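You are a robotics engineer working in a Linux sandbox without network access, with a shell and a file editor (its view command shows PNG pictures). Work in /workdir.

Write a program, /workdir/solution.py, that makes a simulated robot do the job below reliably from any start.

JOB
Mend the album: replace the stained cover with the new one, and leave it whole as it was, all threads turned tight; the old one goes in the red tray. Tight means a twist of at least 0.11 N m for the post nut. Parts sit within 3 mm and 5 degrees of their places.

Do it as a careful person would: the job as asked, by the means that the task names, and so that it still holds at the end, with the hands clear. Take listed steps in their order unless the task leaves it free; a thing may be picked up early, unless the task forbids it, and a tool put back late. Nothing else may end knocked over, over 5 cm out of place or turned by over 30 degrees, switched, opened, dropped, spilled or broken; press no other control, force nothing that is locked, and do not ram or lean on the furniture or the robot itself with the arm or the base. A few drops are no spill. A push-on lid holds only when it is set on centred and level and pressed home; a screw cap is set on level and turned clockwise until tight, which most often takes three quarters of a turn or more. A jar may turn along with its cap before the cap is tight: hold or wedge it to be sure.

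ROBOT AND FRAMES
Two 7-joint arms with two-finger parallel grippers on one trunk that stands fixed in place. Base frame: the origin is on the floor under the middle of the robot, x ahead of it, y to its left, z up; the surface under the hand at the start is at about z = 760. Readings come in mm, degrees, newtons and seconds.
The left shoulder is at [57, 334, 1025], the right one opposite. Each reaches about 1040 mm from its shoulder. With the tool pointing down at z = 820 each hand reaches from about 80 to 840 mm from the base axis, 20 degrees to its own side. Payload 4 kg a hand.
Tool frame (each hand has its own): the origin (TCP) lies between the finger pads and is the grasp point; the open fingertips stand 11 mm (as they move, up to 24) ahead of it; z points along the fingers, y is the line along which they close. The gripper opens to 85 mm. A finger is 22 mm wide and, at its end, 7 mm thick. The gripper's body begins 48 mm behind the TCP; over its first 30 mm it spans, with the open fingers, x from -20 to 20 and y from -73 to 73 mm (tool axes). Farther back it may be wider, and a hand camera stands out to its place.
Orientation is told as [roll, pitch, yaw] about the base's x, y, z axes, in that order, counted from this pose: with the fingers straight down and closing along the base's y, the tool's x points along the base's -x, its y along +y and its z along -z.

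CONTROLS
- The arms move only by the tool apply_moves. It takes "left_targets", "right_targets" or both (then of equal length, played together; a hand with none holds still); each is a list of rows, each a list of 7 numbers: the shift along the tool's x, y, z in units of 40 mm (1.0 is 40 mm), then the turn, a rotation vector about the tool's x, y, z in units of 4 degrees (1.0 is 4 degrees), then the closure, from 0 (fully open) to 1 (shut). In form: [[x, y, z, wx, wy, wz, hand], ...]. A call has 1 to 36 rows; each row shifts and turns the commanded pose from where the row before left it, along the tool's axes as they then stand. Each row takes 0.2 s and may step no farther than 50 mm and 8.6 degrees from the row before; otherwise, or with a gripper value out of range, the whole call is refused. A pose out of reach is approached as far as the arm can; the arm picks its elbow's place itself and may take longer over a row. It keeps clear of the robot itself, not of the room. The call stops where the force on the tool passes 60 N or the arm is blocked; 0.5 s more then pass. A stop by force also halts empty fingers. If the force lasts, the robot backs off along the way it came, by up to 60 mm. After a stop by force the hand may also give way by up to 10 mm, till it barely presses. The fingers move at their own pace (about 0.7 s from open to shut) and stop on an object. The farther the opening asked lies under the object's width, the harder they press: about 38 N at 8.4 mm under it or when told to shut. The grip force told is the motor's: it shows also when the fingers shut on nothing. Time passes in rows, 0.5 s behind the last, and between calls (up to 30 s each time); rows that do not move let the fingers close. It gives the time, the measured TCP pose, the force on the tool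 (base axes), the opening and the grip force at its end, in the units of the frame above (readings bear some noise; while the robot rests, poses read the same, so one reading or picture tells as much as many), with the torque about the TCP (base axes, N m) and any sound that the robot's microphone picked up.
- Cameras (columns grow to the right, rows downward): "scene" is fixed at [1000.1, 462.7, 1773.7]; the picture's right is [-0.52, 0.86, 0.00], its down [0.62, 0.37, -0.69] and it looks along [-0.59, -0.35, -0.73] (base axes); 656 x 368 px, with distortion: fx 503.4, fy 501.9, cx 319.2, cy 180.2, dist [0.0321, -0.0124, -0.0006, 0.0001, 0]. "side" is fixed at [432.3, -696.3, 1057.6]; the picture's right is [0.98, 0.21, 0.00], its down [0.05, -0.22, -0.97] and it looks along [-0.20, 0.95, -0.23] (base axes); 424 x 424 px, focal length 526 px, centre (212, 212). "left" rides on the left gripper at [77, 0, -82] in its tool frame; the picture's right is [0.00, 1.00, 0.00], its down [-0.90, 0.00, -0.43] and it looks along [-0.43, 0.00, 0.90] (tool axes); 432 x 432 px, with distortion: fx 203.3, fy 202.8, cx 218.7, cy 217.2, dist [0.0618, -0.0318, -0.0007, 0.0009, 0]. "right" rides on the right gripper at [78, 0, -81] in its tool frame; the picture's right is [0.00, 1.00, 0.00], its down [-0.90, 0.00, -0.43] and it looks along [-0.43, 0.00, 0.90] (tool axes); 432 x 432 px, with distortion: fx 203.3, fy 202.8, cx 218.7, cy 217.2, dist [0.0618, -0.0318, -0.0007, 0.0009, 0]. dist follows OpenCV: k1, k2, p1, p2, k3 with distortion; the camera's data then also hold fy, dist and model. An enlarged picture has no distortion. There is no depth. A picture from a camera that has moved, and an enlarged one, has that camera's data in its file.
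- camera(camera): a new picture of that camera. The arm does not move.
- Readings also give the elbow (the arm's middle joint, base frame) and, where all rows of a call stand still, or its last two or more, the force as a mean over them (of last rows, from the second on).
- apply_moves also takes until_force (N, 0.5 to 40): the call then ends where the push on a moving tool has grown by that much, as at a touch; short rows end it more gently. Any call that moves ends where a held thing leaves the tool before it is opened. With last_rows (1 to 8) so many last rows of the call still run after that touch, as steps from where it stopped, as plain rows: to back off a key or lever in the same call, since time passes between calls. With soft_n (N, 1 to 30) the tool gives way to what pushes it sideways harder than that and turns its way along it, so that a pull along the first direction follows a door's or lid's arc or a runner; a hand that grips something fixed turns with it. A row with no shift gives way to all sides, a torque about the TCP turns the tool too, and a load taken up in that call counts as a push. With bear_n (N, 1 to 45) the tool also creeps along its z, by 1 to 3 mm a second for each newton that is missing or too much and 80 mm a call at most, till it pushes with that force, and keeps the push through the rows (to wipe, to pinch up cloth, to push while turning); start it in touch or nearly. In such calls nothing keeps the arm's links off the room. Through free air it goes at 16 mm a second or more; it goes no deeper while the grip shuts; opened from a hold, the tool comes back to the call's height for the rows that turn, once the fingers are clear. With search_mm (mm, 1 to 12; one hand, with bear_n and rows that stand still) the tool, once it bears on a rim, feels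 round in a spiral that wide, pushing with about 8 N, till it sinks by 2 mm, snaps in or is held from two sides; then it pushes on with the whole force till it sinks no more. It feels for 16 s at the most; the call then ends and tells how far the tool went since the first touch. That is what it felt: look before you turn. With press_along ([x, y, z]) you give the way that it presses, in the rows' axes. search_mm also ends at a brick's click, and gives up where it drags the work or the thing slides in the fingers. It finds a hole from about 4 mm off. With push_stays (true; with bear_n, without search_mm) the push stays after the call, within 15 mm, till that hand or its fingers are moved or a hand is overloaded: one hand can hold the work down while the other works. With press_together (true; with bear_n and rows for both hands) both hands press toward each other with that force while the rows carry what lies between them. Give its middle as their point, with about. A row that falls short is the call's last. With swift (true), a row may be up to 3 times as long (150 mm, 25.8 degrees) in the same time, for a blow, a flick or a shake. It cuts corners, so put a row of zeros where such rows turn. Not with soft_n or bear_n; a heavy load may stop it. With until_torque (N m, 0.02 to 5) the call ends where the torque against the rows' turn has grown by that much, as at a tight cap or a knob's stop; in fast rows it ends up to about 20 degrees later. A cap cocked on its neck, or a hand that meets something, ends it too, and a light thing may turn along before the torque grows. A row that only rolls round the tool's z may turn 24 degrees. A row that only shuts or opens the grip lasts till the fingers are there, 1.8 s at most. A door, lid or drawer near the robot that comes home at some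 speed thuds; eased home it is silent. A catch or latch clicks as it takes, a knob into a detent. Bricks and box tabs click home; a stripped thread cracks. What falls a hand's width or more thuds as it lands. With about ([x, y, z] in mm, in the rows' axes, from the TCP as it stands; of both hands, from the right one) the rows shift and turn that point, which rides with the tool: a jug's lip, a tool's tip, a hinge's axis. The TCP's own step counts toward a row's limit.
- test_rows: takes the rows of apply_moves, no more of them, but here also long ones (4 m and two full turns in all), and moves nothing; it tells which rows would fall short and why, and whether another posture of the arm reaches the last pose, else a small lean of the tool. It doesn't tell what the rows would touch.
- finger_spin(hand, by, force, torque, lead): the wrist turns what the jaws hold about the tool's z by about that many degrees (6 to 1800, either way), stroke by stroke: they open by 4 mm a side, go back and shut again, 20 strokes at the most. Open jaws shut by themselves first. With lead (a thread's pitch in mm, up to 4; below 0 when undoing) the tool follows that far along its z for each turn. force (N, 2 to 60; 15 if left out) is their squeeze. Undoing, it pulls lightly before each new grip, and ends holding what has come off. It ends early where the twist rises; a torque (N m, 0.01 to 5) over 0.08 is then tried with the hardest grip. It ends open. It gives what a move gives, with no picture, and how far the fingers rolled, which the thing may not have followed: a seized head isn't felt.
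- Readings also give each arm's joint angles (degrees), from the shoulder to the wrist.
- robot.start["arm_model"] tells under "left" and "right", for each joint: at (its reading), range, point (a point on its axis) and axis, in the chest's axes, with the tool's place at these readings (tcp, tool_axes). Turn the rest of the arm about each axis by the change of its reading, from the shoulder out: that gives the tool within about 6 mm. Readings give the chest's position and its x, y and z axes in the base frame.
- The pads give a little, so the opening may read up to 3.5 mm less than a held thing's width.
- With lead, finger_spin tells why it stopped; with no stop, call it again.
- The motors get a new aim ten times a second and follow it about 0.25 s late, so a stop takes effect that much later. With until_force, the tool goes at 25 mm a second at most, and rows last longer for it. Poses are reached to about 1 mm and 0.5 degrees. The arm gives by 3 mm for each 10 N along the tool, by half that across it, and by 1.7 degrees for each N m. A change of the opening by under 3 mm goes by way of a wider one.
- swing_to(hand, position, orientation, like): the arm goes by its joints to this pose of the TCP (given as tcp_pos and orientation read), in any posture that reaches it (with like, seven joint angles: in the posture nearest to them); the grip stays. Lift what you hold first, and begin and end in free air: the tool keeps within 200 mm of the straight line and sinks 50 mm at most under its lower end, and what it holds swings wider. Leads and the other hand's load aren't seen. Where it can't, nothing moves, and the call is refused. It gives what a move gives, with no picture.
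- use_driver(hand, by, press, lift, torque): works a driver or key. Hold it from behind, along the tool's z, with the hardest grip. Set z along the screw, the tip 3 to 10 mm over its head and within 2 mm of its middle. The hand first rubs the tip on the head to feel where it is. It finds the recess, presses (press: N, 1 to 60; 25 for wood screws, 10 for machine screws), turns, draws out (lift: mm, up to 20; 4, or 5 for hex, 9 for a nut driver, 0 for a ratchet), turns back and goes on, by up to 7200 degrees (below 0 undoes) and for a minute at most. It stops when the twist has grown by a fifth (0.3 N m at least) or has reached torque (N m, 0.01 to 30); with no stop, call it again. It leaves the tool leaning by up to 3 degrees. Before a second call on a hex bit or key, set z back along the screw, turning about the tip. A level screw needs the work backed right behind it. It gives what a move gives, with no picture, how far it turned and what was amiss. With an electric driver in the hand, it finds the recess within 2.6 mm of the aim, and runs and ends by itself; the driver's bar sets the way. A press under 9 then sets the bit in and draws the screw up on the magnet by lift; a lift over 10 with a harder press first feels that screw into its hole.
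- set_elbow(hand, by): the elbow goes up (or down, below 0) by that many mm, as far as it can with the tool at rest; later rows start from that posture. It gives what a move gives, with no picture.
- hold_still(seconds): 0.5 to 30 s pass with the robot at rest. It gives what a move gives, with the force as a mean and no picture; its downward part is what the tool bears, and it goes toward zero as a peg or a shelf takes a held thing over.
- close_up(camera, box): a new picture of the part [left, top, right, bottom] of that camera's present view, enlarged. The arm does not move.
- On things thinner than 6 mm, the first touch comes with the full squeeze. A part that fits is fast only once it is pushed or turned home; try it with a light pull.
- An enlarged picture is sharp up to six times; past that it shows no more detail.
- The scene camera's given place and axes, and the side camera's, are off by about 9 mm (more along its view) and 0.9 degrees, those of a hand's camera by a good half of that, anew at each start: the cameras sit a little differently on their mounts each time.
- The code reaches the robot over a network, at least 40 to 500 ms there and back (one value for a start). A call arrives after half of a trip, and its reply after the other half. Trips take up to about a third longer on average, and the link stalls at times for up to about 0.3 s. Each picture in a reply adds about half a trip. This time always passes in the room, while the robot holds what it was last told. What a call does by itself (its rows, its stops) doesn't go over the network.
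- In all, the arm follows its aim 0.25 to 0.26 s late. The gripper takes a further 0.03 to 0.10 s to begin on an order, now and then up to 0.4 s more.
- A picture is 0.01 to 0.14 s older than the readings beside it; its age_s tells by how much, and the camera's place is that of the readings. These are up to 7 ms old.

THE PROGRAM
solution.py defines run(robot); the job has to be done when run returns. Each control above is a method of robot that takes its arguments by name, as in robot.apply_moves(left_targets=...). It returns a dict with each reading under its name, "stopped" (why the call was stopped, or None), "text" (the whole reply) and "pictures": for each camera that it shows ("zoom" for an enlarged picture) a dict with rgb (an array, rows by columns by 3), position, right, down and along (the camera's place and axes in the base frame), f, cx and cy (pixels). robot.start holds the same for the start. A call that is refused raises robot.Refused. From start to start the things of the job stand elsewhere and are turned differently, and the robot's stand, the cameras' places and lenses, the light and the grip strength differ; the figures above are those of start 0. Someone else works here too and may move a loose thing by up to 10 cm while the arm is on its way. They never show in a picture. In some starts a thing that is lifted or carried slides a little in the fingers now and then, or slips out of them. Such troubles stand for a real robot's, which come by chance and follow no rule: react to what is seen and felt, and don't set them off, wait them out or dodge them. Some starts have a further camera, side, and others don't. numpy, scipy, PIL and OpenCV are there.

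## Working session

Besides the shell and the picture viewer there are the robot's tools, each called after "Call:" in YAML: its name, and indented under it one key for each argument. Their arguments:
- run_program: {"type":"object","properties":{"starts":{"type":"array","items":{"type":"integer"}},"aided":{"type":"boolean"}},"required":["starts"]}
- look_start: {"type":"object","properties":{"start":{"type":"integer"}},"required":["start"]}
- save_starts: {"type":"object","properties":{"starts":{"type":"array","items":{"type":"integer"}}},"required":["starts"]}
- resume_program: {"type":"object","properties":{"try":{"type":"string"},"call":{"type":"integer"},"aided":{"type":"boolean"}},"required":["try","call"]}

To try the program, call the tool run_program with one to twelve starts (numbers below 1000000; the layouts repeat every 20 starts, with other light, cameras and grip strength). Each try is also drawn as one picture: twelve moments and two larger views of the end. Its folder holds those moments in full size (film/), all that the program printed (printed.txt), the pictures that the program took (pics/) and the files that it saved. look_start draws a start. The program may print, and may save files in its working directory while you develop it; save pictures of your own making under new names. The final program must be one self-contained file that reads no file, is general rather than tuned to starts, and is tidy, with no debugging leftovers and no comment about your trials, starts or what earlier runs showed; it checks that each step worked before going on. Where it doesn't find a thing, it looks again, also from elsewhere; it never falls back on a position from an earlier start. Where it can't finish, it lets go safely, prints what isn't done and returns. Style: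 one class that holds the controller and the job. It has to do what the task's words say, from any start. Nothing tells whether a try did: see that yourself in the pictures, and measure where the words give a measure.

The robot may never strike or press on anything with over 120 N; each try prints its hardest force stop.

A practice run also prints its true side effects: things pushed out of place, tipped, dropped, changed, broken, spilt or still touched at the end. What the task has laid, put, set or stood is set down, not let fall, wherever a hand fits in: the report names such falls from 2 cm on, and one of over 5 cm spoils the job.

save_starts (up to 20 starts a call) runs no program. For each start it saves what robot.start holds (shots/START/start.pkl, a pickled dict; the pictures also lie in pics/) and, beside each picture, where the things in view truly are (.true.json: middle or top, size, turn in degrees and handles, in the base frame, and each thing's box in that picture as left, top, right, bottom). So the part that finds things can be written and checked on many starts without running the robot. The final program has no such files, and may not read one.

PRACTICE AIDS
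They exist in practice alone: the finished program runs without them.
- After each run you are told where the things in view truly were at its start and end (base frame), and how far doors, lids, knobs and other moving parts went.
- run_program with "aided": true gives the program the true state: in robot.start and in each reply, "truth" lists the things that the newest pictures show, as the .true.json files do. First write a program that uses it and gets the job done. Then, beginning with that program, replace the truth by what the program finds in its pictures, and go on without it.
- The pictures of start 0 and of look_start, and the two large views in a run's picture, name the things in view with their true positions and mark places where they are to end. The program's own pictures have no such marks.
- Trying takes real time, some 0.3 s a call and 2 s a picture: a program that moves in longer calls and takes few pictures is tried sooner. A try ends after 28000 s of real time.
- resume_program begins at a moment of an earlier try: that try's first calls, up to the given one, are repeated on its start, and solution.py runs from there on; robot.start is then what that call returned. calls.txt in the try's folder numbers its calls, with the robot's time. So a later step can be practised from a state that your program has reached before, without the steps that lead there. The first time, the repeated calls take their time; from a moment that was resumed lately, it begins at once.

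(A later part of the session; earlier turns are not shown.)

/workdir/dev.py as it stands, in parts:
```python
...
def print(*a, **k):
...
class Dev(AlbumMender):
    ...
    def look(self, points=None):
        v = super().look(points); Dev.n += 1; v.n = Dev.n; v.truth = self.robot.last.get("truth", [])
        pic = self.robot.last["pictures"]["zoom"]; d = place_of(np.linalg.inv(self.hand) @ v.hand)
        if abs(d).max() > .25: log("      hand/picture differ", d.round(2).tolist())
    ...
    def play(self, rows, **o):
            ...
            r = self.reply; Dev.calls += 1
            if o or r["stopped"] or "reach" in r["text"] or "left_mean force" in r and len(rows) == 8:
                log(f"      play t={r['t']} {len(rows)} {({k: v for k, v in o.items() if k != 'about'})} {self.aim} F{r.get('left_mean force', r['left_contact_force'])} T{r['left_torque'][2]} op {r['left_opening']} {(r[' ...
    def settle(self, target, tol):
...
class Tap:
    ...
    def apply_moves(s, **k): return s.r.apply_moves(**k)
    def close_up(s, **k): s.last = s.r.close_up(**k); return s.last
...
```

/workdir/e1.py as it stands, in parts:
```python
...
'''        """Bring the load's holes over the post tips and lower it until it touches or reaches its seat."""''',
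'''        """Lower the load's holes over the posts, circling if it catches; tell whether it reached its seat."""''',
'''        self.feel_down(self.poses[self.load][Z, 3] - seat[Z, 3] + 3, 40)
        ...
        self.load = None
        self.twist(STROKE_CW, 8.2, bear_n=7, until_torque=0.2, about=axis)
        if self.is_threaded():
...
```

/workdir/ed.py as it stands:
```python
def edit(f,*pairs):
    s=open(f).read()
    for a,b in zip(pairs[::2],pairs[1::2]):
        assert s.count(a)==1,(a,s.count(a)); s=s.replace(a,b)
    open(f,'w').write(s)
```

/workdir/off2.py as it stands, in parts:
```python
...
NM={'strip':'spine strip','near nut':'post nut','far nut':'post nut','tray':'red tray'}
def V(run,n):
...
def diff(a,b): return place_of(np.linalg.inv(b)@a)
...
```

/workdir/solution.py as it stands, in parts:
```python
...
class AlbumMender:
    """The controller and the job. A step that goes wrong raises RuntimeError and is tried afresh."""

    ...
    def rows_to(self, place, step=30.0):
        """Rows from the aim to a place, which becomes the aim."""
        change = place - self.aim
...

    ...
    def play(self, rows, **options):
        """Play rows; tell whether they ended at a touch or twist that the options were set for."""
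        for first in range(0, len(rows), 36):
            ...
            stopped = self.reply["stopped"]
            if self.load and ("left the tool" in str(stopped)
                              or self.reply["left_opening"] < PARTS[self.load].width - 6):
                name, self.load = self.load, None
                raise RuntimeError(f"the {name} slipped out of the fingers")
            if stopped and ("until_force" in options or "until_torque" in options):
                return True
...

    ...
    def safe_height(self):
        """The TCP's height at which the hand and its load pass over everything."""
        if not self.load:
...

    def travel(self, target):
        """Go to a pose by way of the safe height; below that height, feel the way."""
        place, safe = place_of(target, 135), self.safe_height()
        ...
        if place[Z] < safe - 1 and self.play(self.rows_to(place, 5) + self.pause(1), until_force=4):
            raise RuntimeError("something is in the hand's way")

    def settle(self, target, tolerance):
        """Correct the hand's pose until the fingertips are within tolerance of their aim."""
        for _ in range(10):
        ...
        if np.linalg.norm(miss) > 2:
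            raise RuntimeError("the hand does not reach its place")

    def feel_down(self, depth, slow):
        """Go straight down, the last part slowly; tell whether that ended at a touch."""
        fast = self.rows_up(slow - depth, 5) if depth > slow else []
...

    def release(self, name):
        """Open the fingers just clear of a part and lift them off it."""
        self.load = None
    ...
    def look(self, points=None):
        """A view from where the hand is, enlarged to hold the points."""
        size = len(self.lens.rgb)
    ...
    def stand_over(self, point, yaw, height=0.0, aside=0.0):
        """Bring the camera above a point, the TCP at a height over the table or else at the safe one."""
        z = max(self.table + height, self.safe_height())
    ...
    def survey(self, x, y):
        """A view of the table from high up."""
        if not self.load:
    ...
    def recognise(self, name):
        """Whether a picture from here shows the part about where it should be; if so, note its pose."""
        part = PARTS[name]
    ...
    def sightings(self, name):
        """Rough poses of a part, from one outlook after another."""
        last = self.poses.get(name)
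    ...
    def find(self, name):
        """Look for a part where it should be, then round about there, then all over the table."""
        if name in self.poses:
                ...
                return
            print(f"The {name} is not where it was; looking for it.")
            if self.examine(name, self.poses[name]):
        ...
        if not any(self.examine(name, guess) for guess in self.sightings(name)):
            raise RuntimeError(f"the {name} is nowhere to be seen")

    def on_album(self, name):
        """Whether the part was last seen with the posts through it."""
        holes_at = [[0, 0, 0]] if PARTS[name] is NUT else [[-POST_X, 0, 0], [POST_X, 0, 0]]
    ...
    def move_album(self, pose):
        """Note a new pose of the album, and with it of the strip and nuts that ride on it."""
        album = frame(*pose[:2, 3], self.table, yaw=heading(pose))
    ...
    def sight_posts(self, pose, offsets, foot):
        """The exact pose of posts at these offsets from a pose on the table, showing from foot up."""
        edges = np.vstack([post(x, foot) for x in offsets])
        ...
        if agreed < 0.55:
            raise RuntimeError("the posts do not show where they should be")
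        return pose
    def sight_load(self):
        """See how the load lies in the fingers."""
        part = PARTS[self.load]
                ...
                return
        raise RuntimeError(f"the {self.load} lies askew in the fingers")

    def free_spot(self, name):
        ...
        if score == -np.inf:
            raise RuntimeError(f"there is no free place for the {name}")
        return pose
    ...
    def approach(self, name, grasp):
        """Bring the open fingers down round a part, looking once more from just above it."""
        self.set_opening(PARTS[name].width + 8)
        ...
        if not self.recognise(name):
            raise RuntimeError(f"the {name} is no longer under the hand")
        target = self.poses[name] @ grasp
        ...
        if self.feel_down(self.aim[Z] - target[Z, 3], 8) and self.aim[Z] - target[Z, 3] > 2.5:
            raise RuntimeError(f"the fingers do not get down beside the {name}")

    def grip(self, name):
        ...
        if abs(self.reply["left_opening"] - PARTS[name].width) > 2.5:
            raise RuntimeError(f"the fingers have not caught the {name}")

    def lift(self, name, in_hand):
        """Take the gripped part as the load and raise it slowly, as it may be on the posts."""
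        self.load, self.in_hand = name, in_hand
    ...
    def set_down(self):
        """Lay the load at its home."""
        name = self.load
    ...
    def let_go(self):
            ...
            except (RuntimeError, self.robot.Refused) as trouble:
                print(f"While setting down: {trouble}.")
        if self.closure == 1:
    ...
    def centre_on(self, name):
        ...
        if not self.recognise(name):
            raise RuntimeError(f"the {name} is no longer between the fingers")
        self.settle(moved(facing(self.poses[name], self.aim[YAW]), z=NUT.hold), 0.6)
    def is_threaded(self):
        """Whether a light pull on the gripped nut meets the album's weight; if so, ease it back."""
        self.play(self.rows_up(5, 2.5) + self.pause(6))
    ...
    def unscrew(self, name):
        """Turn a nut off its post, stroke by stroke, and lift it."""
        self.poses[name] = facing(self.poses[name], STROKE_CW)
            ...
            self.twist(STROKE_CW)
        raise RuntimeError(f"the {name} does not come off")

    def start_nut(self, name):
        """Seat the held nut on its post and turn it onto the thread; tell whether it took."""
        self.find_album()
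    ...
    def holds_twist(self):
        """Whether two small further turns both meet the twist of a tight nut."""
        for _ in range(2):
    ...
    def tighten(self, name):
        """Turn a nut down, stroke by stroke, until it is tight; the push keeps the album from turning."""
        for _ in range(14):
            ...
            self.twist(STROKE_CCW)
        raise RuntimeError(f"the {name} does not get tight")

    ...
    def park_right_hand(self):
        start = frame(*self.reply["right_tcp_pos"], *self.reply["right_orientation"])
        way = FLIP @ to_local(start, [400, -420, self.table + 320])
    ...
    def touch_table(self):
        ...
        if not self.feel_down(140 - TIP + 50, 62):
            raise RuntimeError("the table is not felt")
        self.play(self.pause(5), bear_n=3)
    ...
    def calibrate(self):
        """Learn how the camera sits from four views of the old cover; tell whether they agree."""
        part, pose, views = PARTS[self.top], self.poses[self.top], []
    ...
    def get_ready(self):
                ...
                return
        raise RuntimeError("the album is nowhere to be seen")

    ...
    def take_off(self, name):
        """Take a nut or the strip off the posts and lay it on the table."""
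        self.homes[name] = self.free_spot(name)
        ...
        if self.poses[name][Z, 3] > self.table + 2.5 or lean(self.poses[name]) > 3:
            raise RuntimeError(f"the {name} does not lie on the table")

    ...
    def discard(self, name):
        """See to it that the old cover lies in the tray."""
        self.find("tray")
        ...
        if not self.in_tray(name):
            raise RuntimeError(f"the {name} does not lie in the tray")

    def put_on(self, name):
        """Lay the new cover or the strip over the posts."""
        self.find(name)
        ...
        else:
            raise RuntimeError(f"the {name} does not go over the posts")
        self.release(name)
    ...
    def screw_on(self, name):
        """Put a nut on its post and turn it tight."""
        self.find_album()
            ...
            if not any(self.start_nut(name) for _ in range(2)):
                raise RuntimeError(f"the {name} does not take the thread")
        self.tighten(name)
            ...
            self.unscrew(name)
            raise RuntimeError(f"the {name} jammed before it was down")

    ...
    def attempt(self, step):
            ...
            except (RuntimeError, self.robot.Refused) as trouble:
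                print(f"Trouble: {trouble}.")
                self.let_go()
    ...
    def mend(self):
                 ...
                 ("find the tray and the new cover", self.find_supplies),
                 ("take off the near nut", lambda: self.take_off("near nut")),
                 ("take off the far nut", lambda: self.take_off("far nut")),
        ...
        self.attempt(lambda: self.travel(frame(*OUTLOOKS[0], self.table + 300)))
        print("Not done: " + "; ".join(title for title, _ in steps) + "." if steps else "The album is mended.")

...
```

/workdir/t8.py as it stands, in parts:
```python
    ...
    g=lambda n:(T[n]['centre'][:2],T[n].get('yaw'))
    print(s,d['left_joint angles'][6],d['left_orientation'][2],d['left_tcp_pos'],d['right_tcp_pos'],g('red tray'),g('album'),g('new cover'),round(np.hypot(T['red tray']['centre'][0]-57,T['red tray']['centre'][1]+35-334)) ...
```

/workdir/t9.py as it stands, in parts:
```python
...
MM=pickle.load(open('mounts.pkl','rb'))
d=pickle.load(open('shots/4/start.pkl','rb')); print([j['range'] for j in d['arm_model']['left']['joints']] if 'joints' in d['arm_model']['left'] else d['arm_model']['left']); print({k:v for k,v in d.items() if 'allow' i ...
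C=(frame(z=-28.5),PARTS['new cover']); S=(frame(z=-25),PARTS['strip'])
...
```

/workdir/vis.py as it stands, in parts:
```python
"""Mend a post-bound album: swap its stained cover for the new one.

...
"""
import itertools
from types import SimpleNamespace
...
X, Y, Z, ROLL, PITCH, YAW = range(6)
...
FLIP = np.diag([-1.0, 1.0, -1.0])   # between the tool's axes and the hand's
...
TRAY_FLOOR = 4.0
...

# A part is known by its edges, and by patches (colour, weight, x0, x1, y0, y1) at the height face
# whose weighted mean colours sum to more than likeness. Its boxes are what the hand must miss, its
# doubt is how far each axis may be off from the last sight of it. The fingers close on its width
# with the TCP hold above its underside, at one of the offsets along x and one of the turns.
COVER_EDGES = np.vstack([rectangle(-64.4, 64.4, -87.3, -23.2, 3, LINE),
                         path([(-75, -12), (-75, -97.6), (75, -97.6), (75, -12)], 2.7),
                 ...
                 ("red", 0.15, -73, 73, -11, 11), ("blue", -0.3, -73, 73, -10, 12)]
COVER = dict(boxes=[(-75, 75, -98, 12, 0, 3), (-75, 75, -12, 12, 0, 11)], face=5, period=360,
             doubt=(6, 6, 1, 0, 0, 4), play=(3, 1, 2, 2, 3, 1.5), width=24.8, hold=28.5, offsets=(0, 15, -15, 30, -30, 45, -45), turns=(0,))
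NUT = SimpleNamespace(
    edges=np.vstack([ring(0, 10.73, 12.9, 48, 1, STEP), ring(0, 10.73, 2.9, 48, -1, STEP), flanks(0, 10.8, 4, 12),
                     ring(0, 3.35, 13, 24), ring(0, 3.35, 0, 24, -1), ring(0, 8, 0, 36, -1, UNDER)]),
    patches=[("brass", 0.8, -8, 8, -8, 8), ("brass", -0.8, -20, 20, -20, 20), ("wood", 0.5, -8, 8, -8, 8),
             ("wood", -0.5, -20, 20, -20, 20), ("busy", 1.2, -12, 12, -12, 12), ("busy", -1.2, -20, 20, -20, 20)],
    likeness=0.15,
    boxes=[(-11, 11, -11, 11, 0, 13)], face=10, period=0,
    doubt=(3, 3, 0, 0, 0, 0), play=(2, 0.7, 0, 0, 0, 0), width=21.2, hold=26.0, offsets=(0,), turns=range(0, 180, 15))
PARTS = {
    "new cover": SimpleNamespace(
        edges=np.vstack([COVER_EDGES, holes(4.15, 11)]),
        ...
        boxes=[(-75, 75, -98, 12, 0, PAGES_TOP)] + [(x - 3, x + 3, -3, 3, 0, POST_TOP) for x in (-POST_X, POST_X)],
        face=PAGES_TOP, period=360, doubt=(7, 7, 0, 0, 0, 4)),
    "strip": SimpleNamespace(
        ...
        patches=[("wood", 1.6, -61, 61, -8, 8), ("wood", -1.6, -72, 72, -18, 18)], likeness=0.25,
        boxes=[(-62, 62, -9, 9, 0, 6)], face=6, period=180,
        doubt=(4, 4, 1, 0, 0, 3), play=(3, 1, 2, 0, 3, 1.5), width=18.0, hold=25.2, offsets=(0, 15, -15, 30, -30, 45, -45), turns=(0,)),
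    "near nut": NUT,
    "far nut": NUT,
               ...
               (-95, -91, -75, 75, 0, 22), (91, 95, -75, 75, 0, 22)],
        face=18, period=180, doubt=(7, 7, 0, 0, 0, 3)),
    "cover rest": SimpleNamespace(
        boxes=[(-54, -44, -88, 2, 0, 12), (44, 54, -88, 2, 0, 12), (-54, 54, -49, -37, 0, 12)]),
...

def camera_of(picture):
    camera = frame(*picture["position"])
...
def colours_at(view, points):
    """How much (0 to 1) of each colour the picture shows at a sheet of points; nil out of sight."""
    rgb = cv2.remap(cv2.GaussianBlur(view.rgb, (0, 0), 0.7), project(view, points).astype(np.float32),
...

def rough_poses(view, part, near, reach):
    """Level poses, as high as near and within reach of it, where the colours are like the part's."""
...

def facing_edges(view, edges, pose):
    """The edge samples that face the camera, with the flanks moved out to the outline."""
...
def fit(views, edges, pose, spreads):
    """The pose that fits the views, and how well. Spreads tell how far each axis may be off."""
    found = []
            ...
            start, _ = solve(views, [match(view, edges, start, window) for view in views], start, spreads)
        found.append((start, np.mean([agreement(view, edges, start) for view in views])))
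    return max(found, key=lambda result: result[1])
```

View /workdir/t.png

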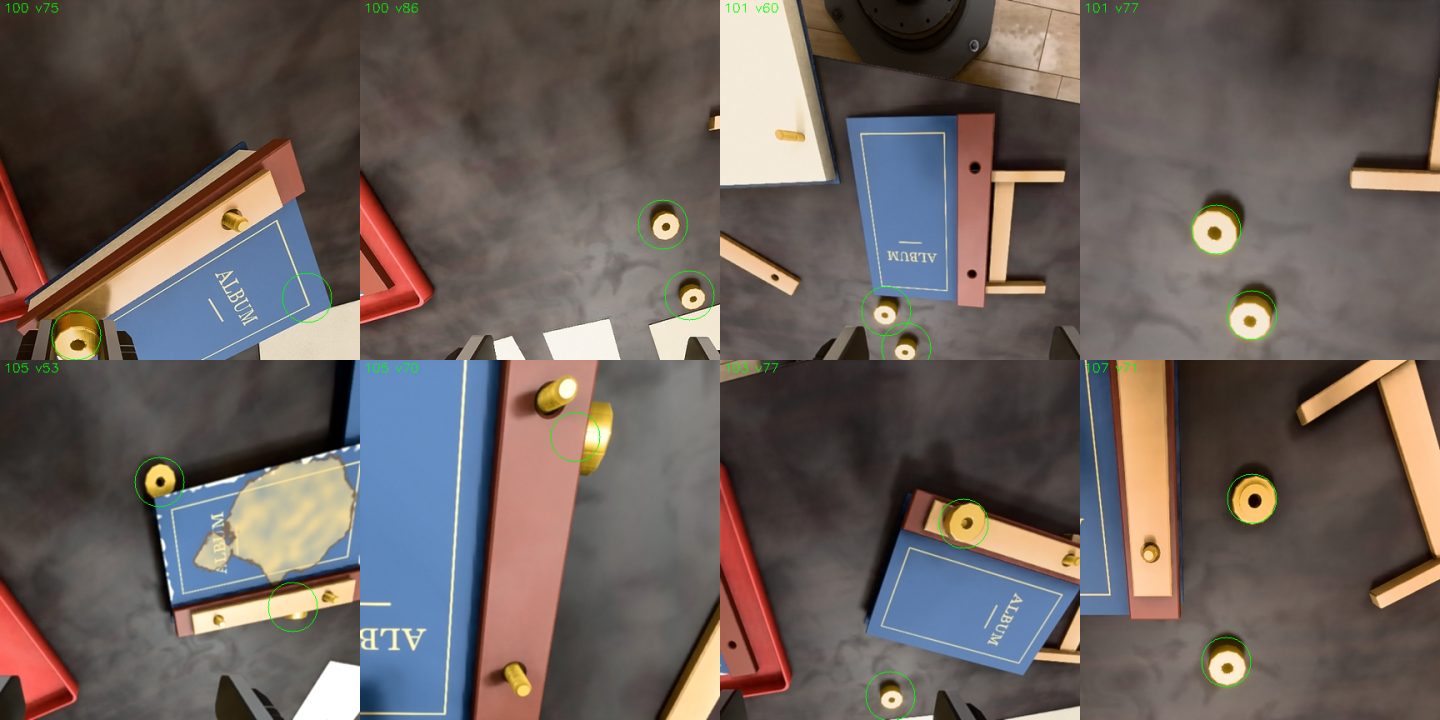

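```bash
cd /workdir && cp job.py job_018.py && cp vis.py vis_018.py && cat > e3.py <<'EOF'
from ed import edit
import re
edit('vis.py',
'''# A part is known by its edges, and by patches (colour, weight, x0, x1, y0, y1) at the height face
# whose weighted mean colours sum to more than likeness. Its boxes are what the hand must miss, its
# doubt is how far each axis may be off from the last sight of it. The fingers close on its width
# with the TCP hold above its underside, at one of the offsets along x and one of the turns.
''','''def postures(*turns):
    return [frame()] + [frame(0, 0, 0, *turn) for turn in turns]


# A part is known by its edges, and by patches (colour, weight, x0, x1, y0, y1) at the height face
# whose weighted mean colours sum to more than likeness. It may have come to rest in any of its
# postures. Its boxes are what the hand must miss. Each axis may be off from the last sight of it by
# its doubt, or in the fingers by its play. The fingers close on its width with the TCP hold above
# its underside, at one of the offsets along x and one of the turns.
''',
'''face=5, period=360,
''','''face=5, period=360,
             postures=postures((14, 0), (-14, 0), (0, 12), (0, -12)),
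''',
'''    patches=[("brass", 0.8, -8, 8, -8, 8), ("brass", -0.8, -20, 20, -20, 20), ("wood", 0.5, -8, 8, -8, 8),
             ("wood", -0.5, -20, 20, -20, 20), ("busy", 1.2, -12, 12, -12, 12), ("busy", -1.2, -20, 20, -20, 20)],
    likeness=0.15,''',
'''    patches=[("brass", 0.5, -8, 8, -8, 8), ("brass", -0.5, -20, 20, -20, 20), ("wood", 0.8, -8, 8, -8, 8),
             ("wood", -0.8, -20, 20, -20, 20), ("busy", 1.2, -12, 12, -12, 12), ("busy", -1.2, -20, 20, -20, 20)],
    likeness=0.15, postures=postures((180, 0), *[(0, 90, yaw) for yaw in range(0, 360, 30)]),''',
'hold=26.0, offsets=(0,), turns','hold=28.0, offsets=(0, 6, -6), turns',
'face=PAGES_TOP, period=360,','face=PAGES_TOP, period=360, postures=postures(),',
'face=18, period=180,','face=18, period=180, postures=postures(),',
'face=6, period=180,\n','face=6, period=180,\n        postures=postures((0, 14), (0, -14), (30, 0), (-30, 0), (90, 0)),\n',
'''def camera_of(picture):''','''def fill(boxes, spacing):
    """Points that fill boxes."""
    return np.vstack([grid(*[np.linspace(low, high, 2 + int((high - low) / spacing))
                             for low, high in zip(box[::2], box[1::2])]) for box in boxes])


def camera_of(picture):''',
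'''    """How much (0 to 1) of each colour the picture shows at a sheet of points; nil out of sight."""''',
'''    """How much (0 to 1) of each colour the picture shows at a sheet of points; nil where not seen."""''',
'''               "bare":''','''               "seen": 1.0, "bare":''',
'''    return max(found, key=lambda result: result[1])''','''    return max(found, key=lambda result: result[1])''',
'''        found.append((start, np.mean([agreement(view, edges, start) for view in views])))''',
'''        found.append((start, np.mean(sorted(agreement(view, edges, start) for view in views)[-2:])))''',
'''"""The pose that fits the views, and how well. Spreads tell how far each axis may be off."""''',
'''"""The pose that fits the views, and how well in the best two. Spreads tell how far each axis may be off."""''')
s=open('vis.py').read()
a=s.index('def rough_poses'); b=s.index('def facing_edges')
s=s[:a]+'''def colour_scores(views, part, points, grain):
    """For a part's face at each of a sheet of points: the best likeness of the colours, and its yaw."""
    shown = [colours_at(view, points) for view in views]
    colours = {name: sum(each[name] for each in shown) for name in shown[0]}
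    half = int(1.35 * np.abs([patch[2:] for patch in part.patches]).max() / grain)
    offsets = sheet(-half, half, -half, half, 0, 1) * grain
    yaws, scores = np.arange(-part.period / 2, part.period / 2 + 1, 5.0), []
    for yaw in yaws:
        u, v, _ = np.moveaxis(to_local(frame(yaw=yaw), offsets), -1, 0)
        kernels = {}
        for colour, weight, x0, x1, y0, y1 in part.patches:
            inside = ((x0 <= u) & (u <= x1) & (y0 <= v) & (v <= y1)).astype(np.float32)
            kernels[colour] = kernels.get(colour, 0) + inside * (weight / inside.sum())
        scores.append(sum(cv2.filter2D(colours[colour] / np.maximum(colours["seen"], 1), -1, kernel,
                                       borderType=cv2.BORDER_CONSTANT) for colour, kernel in kernels.items()))
    return np.max(scores, axis=0), yaws[np.argmax(scores, axis=0)]


def rough_poses(views, part, centre, reach, heights):
    """Level poses, within reach of a centre, where the colours are like the part's; the likeliest first."""
    size = np.abs([patch[2:] for patch in part.patches]).max()
    grain, span = (1.5 if part is NUT else 3.0), reach + 1.35 * size
    x, y = centre[:2]
    points = np.array([sheet(x - span, x + span, y - span, y + span, z + part.face, grain) for z in heights])
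    scores, yaws = np.stack([colour_scores(views, part, layer, grain) for layer in points], axis=1)
    scores[np.linalg.norm(points[..., :2] - (x, y), axis=-1) > reach] = -1
    found = []
    while scores.max() > part.likeness and len(found) < 6:
        top = np.unravel_index(scores.argmax(), scores.shape)
        found.append(frame(*points[top] - (0, 0, part.face), yaw=yaws[top]))
        scores[np.linalg.norm(points[..., :2] - points[top][:2], axis=-1) < 0.7 * size] = -1
    return found


'''+s[b:]
s=s.rstrip('\n')+'''


def fit_postures(views, part, pose):
    """The best fit of a part near a level pose, whichever way it has come to rest there."""
    middle = frame(*middle_of(part))
    spreads = np.add(part.doubt, (1, 1, 4, 7, 7, 0) if len(part.postures) > 1 else 0)
    pose, agreed = max((fit(views, part.edges, pose @ middle @ posture @ np.linalg.inv(middle), spreads)
                        for posture in part.postures), key=lambda result: result[1])
    if lean(pose) < 8:
        level, level_agreed = fit(views, part.edges, facing(pose, heading(pose)), part.doubt)
        if level_agreed > agreed - 0.05:
            return level, level_agreed
    return pose, agreed
'''
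open('vis.py','w').write(s)
EOF
python e3.py
cat > job.py <<'EOF'


TABLE_GUESS = 760.0
SHOULDER, REACH = np.array([57.0, 334.0]), 700.0
OUTLOOKS = [(450, 50), (420, 230), (420, -130), (560, 100), (330, 20)]
STROKE_CW, STROKE_CCW = -20.0, 268.0   # the yaws between which the wrist turns a nut
STROKE_RISE = 0.8                      # how far such a stroke moves the nut along its post
TIGHT = 0.18                           # N m, with a margin over the twist that the job asks for
TOPPLED = 30.0                         # the lean from which a nut has to be righted
NUT_MIDDLE = np.array([0.0, 0.0, 8.0])
TRIES = 8
SEATS = {"album": frame(), "stained cover": frame(z=PAGES_TOP), "new cover": frame(z=PAGES_TOP),
         "strip": frame(z=BAR_TOP), "near nut": frame(-POST_X, 0, STRIP_TOP), "far nut": frame(POST_X, 0, STRIP_TOP)}
IN_TRAY = frame(0, 35, TRAY_FLOOR)
GRIPPER_BODY = fill([(-20, 20, -55, 55, 35, 80), (-37, 54, -37, 37, 83, 97), (-92, -62, -22, 22, 80, 98),
                     (-45, 45, -45, 45, 140, 150)], 20)


def hand_points(opening):
    """Points, in the hand's frame, that fill the two fingers and the gripper's body."""
    fingers = [[x, side * (opening / 2 + share * (7 if height < 7 else 10.5 + 0.43 * height)), height - TIP]
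               for x, side, share, height in grid(np.linspace(-11, 11, 5), (-1, 1), np.linspace(0, 1, 5),
                                                  (0, 7, 14, 21, 28, 35, 45))]
    return np.vstack([fingers, GRIPPER_BODY])


def kept_above(hand, floor):
    """A pose of the hand, raised if need be so that the fingertips' corners stay above a height."""
    return moved(hand, z=max(0, floor - to_base(hand, grid((-11, 11), (0,), (-TIP,)))[:, Z].min()))


def sideways_yaws(point):
    """Yaws at which the arm can lean the hand either way over a point."""
    outward = np.degrees(np.arctan2(*(point[:2] - SHOULDER)[::-1]))
    return [outward + side + turn for turn in (0, 20, -20) for side in (90, 270)]


def toppled(name, pose):
    return PARTS[name] is NUT and lean(pose) > TOPPLED


def grasps(name, pose):
    """Poses of the hand in which it can hold a part, the better ones first."""
    part = PARTS[name]
    if not toppled(name, pose):
        return [pose @ frame(yaw=turn) @ frame(offset, 0, part.hold) for offset in part.offsets for turn in part.turns]
    middle, floor = to_base(pose, NUT_MIDDLE), to_base(pose, NUT.edges[:, :3])[:, Z].min()
    if lean(pose) < 180 - TOPPLED:
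        ways = [(0, np.degrees(np.arctan2(-pose[Y, Z], -pose[X, Z])), offset) for offset in part.offsets]
    else:
        ways = [(-40, yaw, 5) for yaw in sideways_yaws(middle)] + [(0, *way) for way in grid(part.turns, part.offsets)]
    return [kept_above(frame(*middle, pitch=pitch, yaw=yaw) @ frame(offset, 0, TIP - 4), floor + 1.2)
            for pitch, yaw, offset in ways]


class AlbumMender:
    """The controller and the job. A step that goes wrong raises RuntimeError and is tried afresh."""

    def __init__(self, robot):
        self.robot = robot
        self.table = TABLE_GUESS
        self.poses = {}              # where each part was last known to be
        self.unsure = set()          # the parts that may lie otherwise by now
        self.top = "stained cover"   # the layer by which the album is recognised
        self.load = None             # the part in the fingers, ...
        self.in_hand = None          # ... its pose there ...
        self.home = None             # ... and where it can be set down
        self.closure = 0.0
        self.read(robot.start)
        self.mount = np.eye(4)       # how the camera truly sits, against what it reports
        self.lens = make_view(robot.start["pictures"]["left"], self.mount, self.hand, 0, None)
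        self.eye = np.linalg.inv(self.hand) @ self.lens.camera

    # ----- moving -----

    def read(self, reply):
        self.reply = reply
        self.hand = frame(*reply["left_tcp_pos"], *reply["left_orientation"])
        self.aim = place_of(self.hand, 170 - reply["left_joint angles"][6])
        if self.load:
            self.poses[self.load] = self.hand @ self.in_hand

    def rows_to(self, place, step=30.0):
        """Rows from the aim to a place, which becomes the aim."""
        change = place - self.aim
        count = int(np.ceil(max(np.linalg.norm(change[:3]) / step, abs(change[3:]).sum() / 8.2, 1e-9)))
        rows = []
        for _ in range(count):
            move = np.linalg.inv(frame(*self.aim)) @ frame(*(self.aim + change / count))
            self.aim = self.aim + change / count
            turn = Rotation.from_matrix(move[:3, :3]).as_rotvec(degrees=True)
            rows.append([*(FLIP @ move[:3, 3] / 40), *(FLIP @ turn / 4), self.closure])
        return rows

    def rows_by(self, shift, step=30.0):
        return self.rows_to(self.aim + [*shift, 0, 0, 0], step)

    def rows_up(self, by, step=30.0):
        return self.rows_by((0, 0, by), step)

    def rows_easing(self):
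        """Rows that take back what the arm has given under its push."""
        return self.rows_up(np.clip(0.35 * self.reply["left_contact_force"][Z], 0, 4))

    def rows_opening(self, opening):
        """A row that moves the fingers to an opening; 0 is the full grip."""
        self.closure = float(np.clip(0.99 - opening / 88.5, 0, 1)) if opening else 1.0
        return self.pause(1)

    def rows_twisting(self, yaw, rate=24.0):
        """Rows that roll the hand about its own axis to a yaw, by rate degrees each."""
        turn, self.aim[YAW] = yaw - self.aim[YAW], yaw
        count = int(abs(turn) / rate) + 1
        return [[0, 0, 0, 0, 0, -turn / count / 4, self.closure]] * count

    def pause(self, count):
        return [[0, 0, 0, 0, 0, 0, self.closure]] * count

    def play(self, rows, **options):
        """Play rows; tell whether they ended at a touch or twist that the options were set for."""
        for first in range(0, len(rows), 36):
            self.read(self.robot.apply_moves(left_targets=np.array(rows[first:first + 36]).tolist(), **options))
            stopped = self.reply["stopped"]
            if self.load and ("left the tool" in str(stopped)
                              or self.reply["left_opening"] < PARTS[self.load].width - 6):
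                name, self.load = self.load, None
                self.unsure.add(name)
                raise RuntimeError(f"the {name} slipped out of the fingers")
            if stopped and ("until_force" in options or "until_torque" in options):
                return True
            if stopped:
                raise RuntimeError(stopped)
        return False

    def set_opening(self, opening):
        self.play(self.rows_opening(opening))

    def safe_height(self):
        """The TCP's height at which the hand and its load pass over everything."""
        if not self.load:
            return self.table + 100
        lowest = to_base(self.poses[self.load], corners_of(PARTS[self.load]))[:, Z].min()
        return self.table + POST_TOP + 10 + self.hand[Z, 3] - lowest

    def rise(self, step=15.0):
        self.play(self.rows_up(max(self.safe_height() - self.aim[Z], 0), step) + self.pause(1))

    def travel(self, target):
        """Go to a pose by way of the safe height; below that height, feel the way."""
        place, safe = place_of(target, 135), self.safe_height()
        above = place.copy()
        above[Z] = max(place[Z], safe)
        rows = self.rows_up(safe - self.aim[Z], 15) if self.aim[Z] < safe - 1 else []
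        self.play(rows + self.rows_to(above) + self.pause(2))
        if place[Z] < safe - 1 and self.play(self.rows_to(place, 5) + self.pause(1), until_force=4):
            raise RuntimeError("something is in the hand's way")

    def settle(self, target, tolerance):
        """Correct the hand's pose until the fingertips are within tolerance of their aim."""
        for _ in range(10):
            error = place_of(target, self.aim[YAW]) - self.aim
            miss = to_base(target, [0, 0, -TIP]) - to_base(self.hand, [0, 0, -TIP])
            if np.linalg.norm(miss[:2]) < tolerance and abs(miss[Z]) < 0.8 and abs(error[3:]).max() < 0.4:
                return
            error[3:] *= abs(error[3:]) > 0.25
            self.play(self.rows_to(self.aim + error * (0.7 if np.linalg.norm(miss) < 1.5 else 1)) + self.pause(2))
        if np.linalg.norm(miss) > 2:
            raise RuntimeError("the hand does not reach its place")

    def feel_down(self, depth, slow, down=(0, 0, -1)):
        """Go straight down, the last part slowly; tell whether that ended at a touch."""
        fast = self.rows_by(np.multiply(down, depth - slow), 5) if depth > slow else []
        return self.play(fast + self.rows_by(np.multiply(down, min(depth, slow)), 2), until_force=2.5)

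    def release(self, name):
        """Open the fingers just clear of a part and lift them off it."""
        self.load = None
        self.play(self.rows_easing() + self.rows_opening(PARTS[name].width + 8))
        self.rise()

    # ----- seeing -----

    def look(self, points=None):
        """A view from where the hand is, enlarged to hold the points."""
        size = len(self.lens.rgb)
        side, corner = size, np.zeros(2)
        if points is not None:
            self.lens.camera = self.hand @ self.eye @ self.mount
            pixels = project(self.lens, points).clip(0, size)
            side = int(np.clip(np.ptp(pixels, axis=0).max() + 24, size / 6, size))
            corner = np.clip((pixels.min(0) + pixels.max(0) - side) / 2, 0, size - side)
        left, top = corner.astype(int).tolist()
        picture = self.robot.close_up(camera="left", box=[left, top, left + side, top + side])["pictures"]["zoom"]
        hand = camera_of(picture) @ np.linalg.inv(self.eye)
        load = (self.in_hand, PARTS[self.load]) if self.load else None
        return make_view(picture, self.mount, hand, self.reply["left_opening"], load)

    def look_at(self, name, pose):
        return self.look(to_base(pose, corners_of(PARTS[name])))

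    def stand_over(self, point, yaw, height=0.0, aside=0.0):
        """Bring the camera above a point, the TCP at a height over the table or else at the safe one."""
        z = max(self.table + height, self.safe_height())
        ahead = -self.eye[X, 3] - 0.2 * (z + self.eye[Z, 3] - point[Z])
        offset = to_base(frame(*point, yaw=yaw), [ahead, aside, 0])[:2] - SHOULDER
        offset *= min(1, np.sqrt(REACH ** 2 - (z - self.table) ** 2) / np.linalg.norm(offset))
        self.travel(frame(*(SHOULDER + offset), z, yaw=yaw))

    def views_round(self, point, size, height=0.0):
        """Views from four sides of all that lies within size of a point."""
        views = []
        if not self.load:
            self.set_opening(85)
        for yaw in (0, 90, 180, 270)[::1 if self.aim[YAW] < 135 else -1]:
            self.stand_over(point, yaw, height, -60)
            views.append(self.look(point + to_base(frame(yaw=yaw), grid((-size, size), (-size, size), (0,)))))
        return views

    def survey(self, x, y):
        """A view of the table from high up."""
        if not self.load:
            self.set_opening(85)
        self.travel(frame(x, y, self.table + 320))
        return self.look()

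    def recognise(self, name):
        """Whether a picture from here shows the part about where it should be; if so, note its pose."""
        part = PARTS[name]
        pose, agreed = fit([self.look_at(name, self.poses[name])], part.edges, self.poses[name], part.doubt)
        if agreed > 0.62:
            self.poses[name] = pose
        return agreed > 0.62

    def apart_from_others(self, name, pose):
        """Whether a pose is not that of another part of the same shape."""
        return all(apart(pose, known) > 15 or abs(pose[Z, 3] - known[Z, 3]) > 10
                   for other, known in self.poses.items()
                   if other != name and PARTS[other].boxes == PARTS[name].boxes)

    def sightings(self, name):
        """Rough poses of a part, from one outlook after another."""
        for x, y in OUTLOOKS:
            poses = rough_poses([self.survey(x, y)], PARTS[name], (x, y), 330, [self.table + 10])
            yield from [pose for pose in poses if np.linalg.norm(pose[:2, 3] - SHOULDER) < REACH + 60
                        and self.apart_from_others(name, pose)][:2]

    def examine(self, name, guess):
        """Whether close views show the part near a guess, however it lies; if so, note its pose."""
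        part = PARTS[name]
        centre = np.r_[to_base(guess, middle_of(part))[:2], self.table + 10]
        views = self.views_round(centre, 90 + part.boxes[0][1] / 2, 150)
        heights = self.table + np.arange(0, 48 if len(part.postures) > 1 else 1, 6)
        spots = rough_poses(views, part, guess[:3, 3], 110, heights)
        for spot in [spot for spot in spots if self.apart_from_others(name, spot)][:3]:
            if part is NUT:
                views = self.views_round(to_base(spot, NUT_MIDDLE), 15)
            pose, agreed = fit_postures(views, part, spot)
            if agreed > 0.7 and self.apart_from_others(name, pose):
                break
        else:
            return False
        if part is NUT and lean(pose) < 0.1 and pose[Z, 3] < self.table + 1.2:
            pose[Z, 3] = self.table
        if part.period == 180 and abs(wrap(heading(pose) - heading(self.poses.get(name, frame())))) > 90:
            pose = pose @ frame(yaw=180)
        self.poses[name] = pose
        self.unsure.discard(name)
        return True

    def find(self, name):
        """Look for a part where it should be, then round about there, then all over the table."""
        part, last = PARTS[name], self.poses.get(name)
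        if last is not None and name not in self.unsure:
            self.stand_over(to_base(last, middle_of(part)), self.aim[YAW] if part is NUT else heading(last),
                            aside=-50 if self.load == "stained cover" else 0)
            if self.recognise(name):
                return
            print(f"The {name} is not where it was; looking for it.")
        guesses = itertools.chain([] if last is None else [last], self.sightings(name))
        if not any(self.examine(name, guess) for guess in guesses):
            raise LookupError(f"the {name} is nowhere to be seen")

    def on_album(self, name):
        """Whether the part was last seen with the posts through it."""
        holes_at = [[0, 0, 0]] if PARTS[name] is NUT else [[-POST_X, 0, 0], [POST_X, 0, 0]]
        off = to_local(self.poses["album"] @ SEATS[name], to_base(self.poses[name], holes_at)) - holes_at
        return bool(np.all(abs(off - [0, 0, 3]) < [5, 5, 5]) and lean(self.poses[name]) < 12)

    def move_album(self, pose):
        """Note a new pose of the album, and with it of the strip and nuts that ride on it."""
        album = frame(*pose[:2, 3], self.table, yaw=heading(pose))
        for name in ("strip", "near nut", "far nut"):
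            if name not in self.poses:
                self.poses[name] = album @ SEATS[name]
            elif self.on_album(name):
                self.poses[name] = album @ np.linalg.inv(self.poses["album"]) @ self.poses[name]
        self.poses["album"], self.poses[self.top] = album, album @ SEATS[self.top]

    def find_album(self):
        album = self.poses["album"]
        self.find(self.top)
        seen, self.poses["album"] = self.poses[self.top], album
        self.move_album(seen)

    def sight_posts(self, pose, offsets, foot):
        """The exact pose of posts at these offsets from a pose on the table, showing from foot up."""
        edges = np.vstack([post(x, foot) for x in offsets])
        spreads = (1.5, 1.5, 0, 0, 0, 1.5 if len(offsets) > 1 else 0)
        pose, agreed = fit([self.look(to_base(pose, edges[:, :3]))], edges, pose, spreads)
        if agreed < 0.5:
            raise RuntimeError("the posts do not show where they should be")
        return pose

    def sight_load(self):
        """See how the load lies in the fingers."""
        part = PARTS[self.load]
        view = self.look_at(self.load, self.poses[self.load])
        view.load = None
        for spreads in (part.play, np.add(part.play, (5, 2, 4, 5, 8, 3))):
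            pose, agreed = fit([view], part.edges, self.poses[self.load], spreads)
            if agreed > 0.65:
                self.poses[self.load], self.in_hand = pose, np.linalg.inv(view.hand) @ pose
                return
        raise RuntimeError(f"the {self.load} lies askew in the fingers")

    def front_edge(self):
        """How near the robot the table is known to reach."""
        return min(to_base(self.poses[name], corners_of(PARTS[name]))[:, X].min()
                   for name in ("album", "tray", "cover rest") if name in self.poses)

    def free_spots(self, name):
        """Poses on bare table near the album with room for a part and the fingers, the best first."""
        grain, half = 4.0, 18
        points = sheet(self.front_edge(), 760, -400, 560, self.table, grain)
        from_album = abs(to_local(self.poses["album"], points) - middle_of(PARTS["album"]))
        bare = colours_at(self.survey(*OUTLOOKS[0]), points)["bare"] * np.any(from_album[..., :2] > (90, 70), axis=-1)
        room = cv2.distanceTransform(np.pad(bare, 1).astype(np.uint8), cv2.DIST_L2, 5)[1:-1, 1:-1] * grain
        room[np.linalg.norm(points[..., :2] - SHOULDER, axis=-1) > REACH + 10] = 0
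        way = np.linalg.norm(points - self.poses["album"][:3, 3], axis=-1)
        length, width, _ = corners_of(PARTS[name]).max(0)
        yaws, scores = range(-30, 150, 15), []
        for yaw in yaws:
            u, v, _ = np.moveaxis(abs(to_local(frame(yaw=yaw), sheet(-half, half, -half, half, 0, 1) * grain)), -1, 0)
            shape = ((u <= length) & (v <= width) | (u <= 12) & (v <= width + 20)).astype(np.uint8)
            margin = cv2.erode(room, shape, borderType=cv2.BORDER_CONSTANT, borderValue=0)
            scores.append(np.where(margin > 0, np.minimum(margin, 18) - 0.04 * way, -np.inf))
        scores, spots = np.array(scores), []
        while scores.max() > -np.inf and len(spots) < 25:
            turn, *best = np.unravel_index(scores.argmax(), scores.shape)
            spots.append(frame(*points[tuple(best)], yaw=yaws[turn]))
            scores[:, np.linalg.norm(points - spots[-1][:3, 3], axis=-1) < 25] = -np.inf
        if not spots:
            raise RuntimeError(f"there is no free place for the {name}")
        return spots

    # ----- picking and placing -----

    def clearance(self, points, name):
        """How far (4 at most) points stay to the side of all parts but one; -20 if they enter the table."""
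        gap = 4.0 if points[:, Z].min() > self.table - 0.5 else -20.0
        for other, pose in self.poses.items():
            x, y, z = to_local(pose, points).T
            for x0, x1, y0, y1, _, top in PARTS[other].boxes if other != name else []:
                gap = np.max([x0 - x, x - x1, y0 - y, y - y1], axis=0)[z < top - 0.5].min(initial=gap)
        return gap

    def roomiest(self, name, hands, opening):
        """The first of these poses of the hand that has the most clearance, and that clearance."""
        points = hand_points(opening)
        return max(((hand, self.clearance(to_base(hand, points), name)) for hand in hands), key=lambda pair: pair[1])

    def best_grasp(self, name, pose):
        return self.roomiest(name, grasps(name, pose), PARTS[name].width + 8)

    def approach(self, name, hand):
        """Bring the open fingers down round a part, looking once more from just above it."""
        grasp = np.linalg.inv(self.poses[name]) @ hand
        self.set_opening(PARTS[name].width + 8)
        self.travel(hand @ frame(z=18))
        if not toppled(name, self.poses[name]) and not self.recognise(name):
            raise RuntimeError(f"the {name} is no longer under the hand")
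        hand = self.poses[name] @ grasp
        self.settle(hand @ frame(z=15), 0.8)
        if self.feel_down(to_local(hand, self.aim[:3])[Z], 8, -hand[:3, Z]) and to_local(hand, self.aim[:3])[Z] > 2.5:
            raise RuntimeError(f"the fingers do not get down beside the {name}")

    def grip(self, name):
        """Shut the fingers on a part, which squares it up between them."""
        self.set_opening(0)
        if abs(self.reply["left_opening"] - PARTS[name].width) > 2.5:
            raise RuntimeError(f"the fingers have not caught the {name}")
        self.home, self.in_hand = self.poses[name].copy(), np.linalg.inv(self.hand) @ self.poses[name]
        if not toppled(name, self.home):
            self.in_hand = frame(self.in_hand[X, 3], 0, self.in_hand[Z, 3])

    def lift(self, name):
        """Take the gripped part as the load and raise it slowly, as it may be on the posts."""
        self.load, self.poses[name] = name, self.hand @ self.in_hand
        if name == self.top:
            self.top = "album"
        self.rise(7)

    def pick(self, name):
        """Lift a loose part; first pull it clear if it is hemmed in, and right it if it is a toppled nut."""
        for _ in range(6):
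            hand, room = self.best_grasp(name, self.poses[name])
            if room < 1.5:
                self.pull_clear(name)
            elif toppled(name, self.poses[name]):
                self.turn_over(name, hand)
            else:
                self.approach(name, hand)
                self.grip(name)
                self.lift(name)
                return
            self.unsure.add(name)
            self.find(name)
        raise RuntimeError(f"the {name} cannot be taken hold of")

    def way_out(self, name):
        """The shortest free slide that gives the fingers the most room at a part."""
        pose, options = self.poses[name], []
        body = to_base(pose, fill(PARTS[name].boxes, 8))
        body[:, Z] = np.maximum(body[:, Z], body[:, Z].min() + 3)
        least = min(self.clearance(body, name), 1) - 1
        for turn in range(0, 360, 20):
            for length in range(15, 121, 15):
                shift = to_base(frame(yaw=turn), [length, 0, 0])
                end = body.mean(0) + shift
                if (self.clearance(body + shift, name) < least or end[X] < self.front_edge() + 10
                        or np.linalg.norm(end[:2] - SHOULDER) > REACH):
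                    break
                options.append((self.best_grasp(name, moved(pose, *shift))[1], shift, length))
                if options[-1][0] >= 4:
                    break
        if not options:
            raise RuntimeError(f"the {name} is hemmed in")
        _, shift, length = max(options, key=lambda option: option[0] - 0.01 * option[2])
        return shift * (length + 5) / length

    def pull_clear(self, name):
        """Slide a part, under the shut fingertips, away from what keeps the fingers from it."""
        print(f"The fingers have no room at the {name}; pulling it clear.")
        shift, top = self.way_out(name), to_base(self.poses[name], middle_of(PARTS[name]) * [1, 1, 0] + [0, 0, 6])
        top[Z] += 7 if PARTS[name] is NUT else 0
        hand, _ = self.roomiest(name, [frame(*top, yaw=yaw) @ frame(offset, 0, TIP)
                                       for offset, yaw in grid((0, 6, -6), range(0, 180, 15))], 0)
        self.set_opening(0)
        self.travel(moved(hand, z=14))
        self.feel_down(22, 22)
        self.play(self.pause(3) + self.rows_by(shift, 4), bear_n=5)
        self.rise()

    def turn_over(self, name, hand):
        """Lift a toppled nut and set it down with the hand leaning so as to turn it toward upright."""
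        print(f"The {name} has toppled; turning it over.")
        spots = self.free_spots(name)
        self.approach(name, hand)
        self.grip(name)
        pitch = min(55.0, abs(np.degrees(np.arctan2(self.in_hand[X, Z], self.in_hand[Z, Z]))))
        from_middle = frame(*-to_base(self.in_hand, NUT_MIDDLE))
        hands = [kept_above(frame(*spot[:2, 3], self.table + 11, pitch=pitch, yaw=yaw) @ from_middle, self.table)
                 for spot in spots for yaw in sideways_yaws(spot[:3, 3])]
        self.home = self.roomiest(name, hands, NUT.width + 8)[0] @ self.in_hand
        self.lift(name)
        self.set_down()

    def set_down(self):
        """Lay the load at its home."""
        name = self.load
        target = self.home @ np.linalg.inv(self.in_hand)
        above = moved(target, z=POST_TOP + 10 + self.table - to_base(self.home, corners_of(PARTS[name]))[:, Z].min())
        self.travel(above)
        self.settle(above, 1.5)
        self.feel_down(self.aim[Z] - target[Z, 3] + 8, 14)
        if self.aim[Z] > target[Z, 3] + 9:
            raise RuntimeError(f"something lies where the {name} is to go")
        self.release(name)

    def set_down_elsewhere(self):
        if self.load.endswith("cover") or toppled(self.load, self.in_hand):
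            self.feel_down(self.aim[Z] - self.table - TIP + 8, 60)
            self.release(self.load)
        else:
            self.home = self.free_spots(self.load)[0]
            self.set_down()

    def let_go(self):
        """After trouble: set down what is held, at its home or else where it can be, and lift the hand."""
        for way in (self.set_down, self.set_down_elsewhere):
            try:
                if self.load:
                    way()
            except (RuntimeError, self.robot.Refused) as trouble:
                print(f"While setting down: {trouble}.")
        self.load = None
        if self.closure == 1:
            self.play(self.rows_easing() + self.rows_opening(self.reply["left_opening"] + 8))
        self.rise(10)

    def lower_on_posts(self, seat, tolerance):
        """Lower the load's holes over the posts, circling if it catches; tell whether it reached its seat."""
        above = frame(*seat[:2, 3], self.table + POST_TOP + 3, yaw=heading(seat))
        self.travel(moved(above, z=7) @ np.linalg.inv(self.in_hand))
        self.sight_load()
        self.settle(above @ np.linalg.inv(self.in_hand), 0.3)
        self.feel_down(self.poses[self.load][Z, 3] - seat[Z, 3] + 3, 40)
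        for radius in (0.0, 1.0, 2.0):
            circle = [to_base(frame(yaw=turn), [radius, 0, 0]) for turn in range(0, 361, 45) if radius]
            steps = np.diff([np.zeros(3), *circle, np.zeros(3)], axis=0)
            self.play([row for step in steps for row in self.rows_by(step)] + self.pause(4), bear_n=3.5)
            if abs(self.poses[self.load][Z, 3] - seat[Z, 3]) < tolerance:
                return True
        return False

    # ----- the nuts -----

    def nut_height(self, name):
        return self.poses[name][Z, 3] - self.table

    def count_stroke(self, name, rise):
        self.poses[name][Z, 3] = self.table + np.clip(self.nut_height(name) + rise, STRIP_TOP, THREAD_TOP)

    def nut_grasp(self, name, yaw):
        return moved(facing(self.poses[name], yaw), z=NUT.hold)

    def take_hold(self, name):
        """See the nut between the open fingers, centre them on it and grip it."""
        if not self.recognise(name):
            raise RuntimeError(f"the {name} is no longer between the fingers")
        self.settle(self.nut_grasp(name, self.aim[YAW]), 0.6)
        self.grip(name)

    def wind_back(self, yaw):
        """Open the fingers, lift them clear of the strip, and roll the hand back for the next stroke."""
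        self.play(self.rows_easing() + self.rows_opening(NUT.width + 8) + self.rows_up(3) + self.rows_twisting(yaw))

    def is_threaded(self):
        """Whether a light pull on the gripped nut meets the album's weight; if so, ease it back."""
        self.play(self.rows_easing() + self.rows_up(4.5, 2.5) + self.pause(6))
        threaded = self.reply["left_mean force"][Z] < -1.4
        if threaded:
            self.play(self.rows_up(-4.5, 1.5))
        return threaded

    def unscrew(self, name):
        """Turn a nut off its post, stroke by stroke, and lift it."""
        self.approach(name, self.nut_grasp(name, STROKE_CW))
        for _ in range(14):
            self.take_hold(name)
            if self.nut_height(name) < STRIP_TOP + 0.6:
                self.play(self.rows_twisting(self.aim[YAW] + 30, 6), bear_n=9)
            self.play(self.rows_twisting(STROKE_CCW))
            self.count_stroke(name, STROKE_RISE)
            if self.nut_height(name) > THREAD_TOP - 1 and not self.is_threaded():
                self.lift(name)
                return
            self.wind_back(STROKE_CW)
        raise RuntimeError(f"the {name} does not come off")

    def gauge_nut(self, name):
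        """Rest the held nut on the strip, to feel how low it sits in the fingers."""
        spot = facing(self.poses["album"] @ frame(0.3 * SEATS[name][X, 3], 0, STRIP_TOP), STROKE_CCW)
        self.travel(moved(spot, z=9) @ np.linalg.inv(self.in_hand))
        if not self.feel_down(13, 13):
            raise RuntimeError("the strip is not felt")
        self.play(self.pause(4), bear_n=3)
        self.in_hand = moved(self.in_hand, z=STRIP_TOP - self.nut_height(name))
        self.read(self.reply)

    def start_nut(self, name):
        """Seat the held nut on its post and turn it onto the thread; tell whether it took."""
        self.find_album()
        spot = facing(self.poses["album"] @ frame(SEATS[name][X, 3]), STROKE_CCW)
        self.stand_over(spot[:3, 3] + [0, 0, POST_TOP], STROKE_CCW)
        seat = moved(self.sight_posts(spot, [0], STRIP_TOP), z=THREAD_TOP)
        self.gauge_nut(name)
        if not self.lower_on_posts(seat, 1.0) and not self.is_threaded():
            return False
        self.load, self.poses[name] = None, seat
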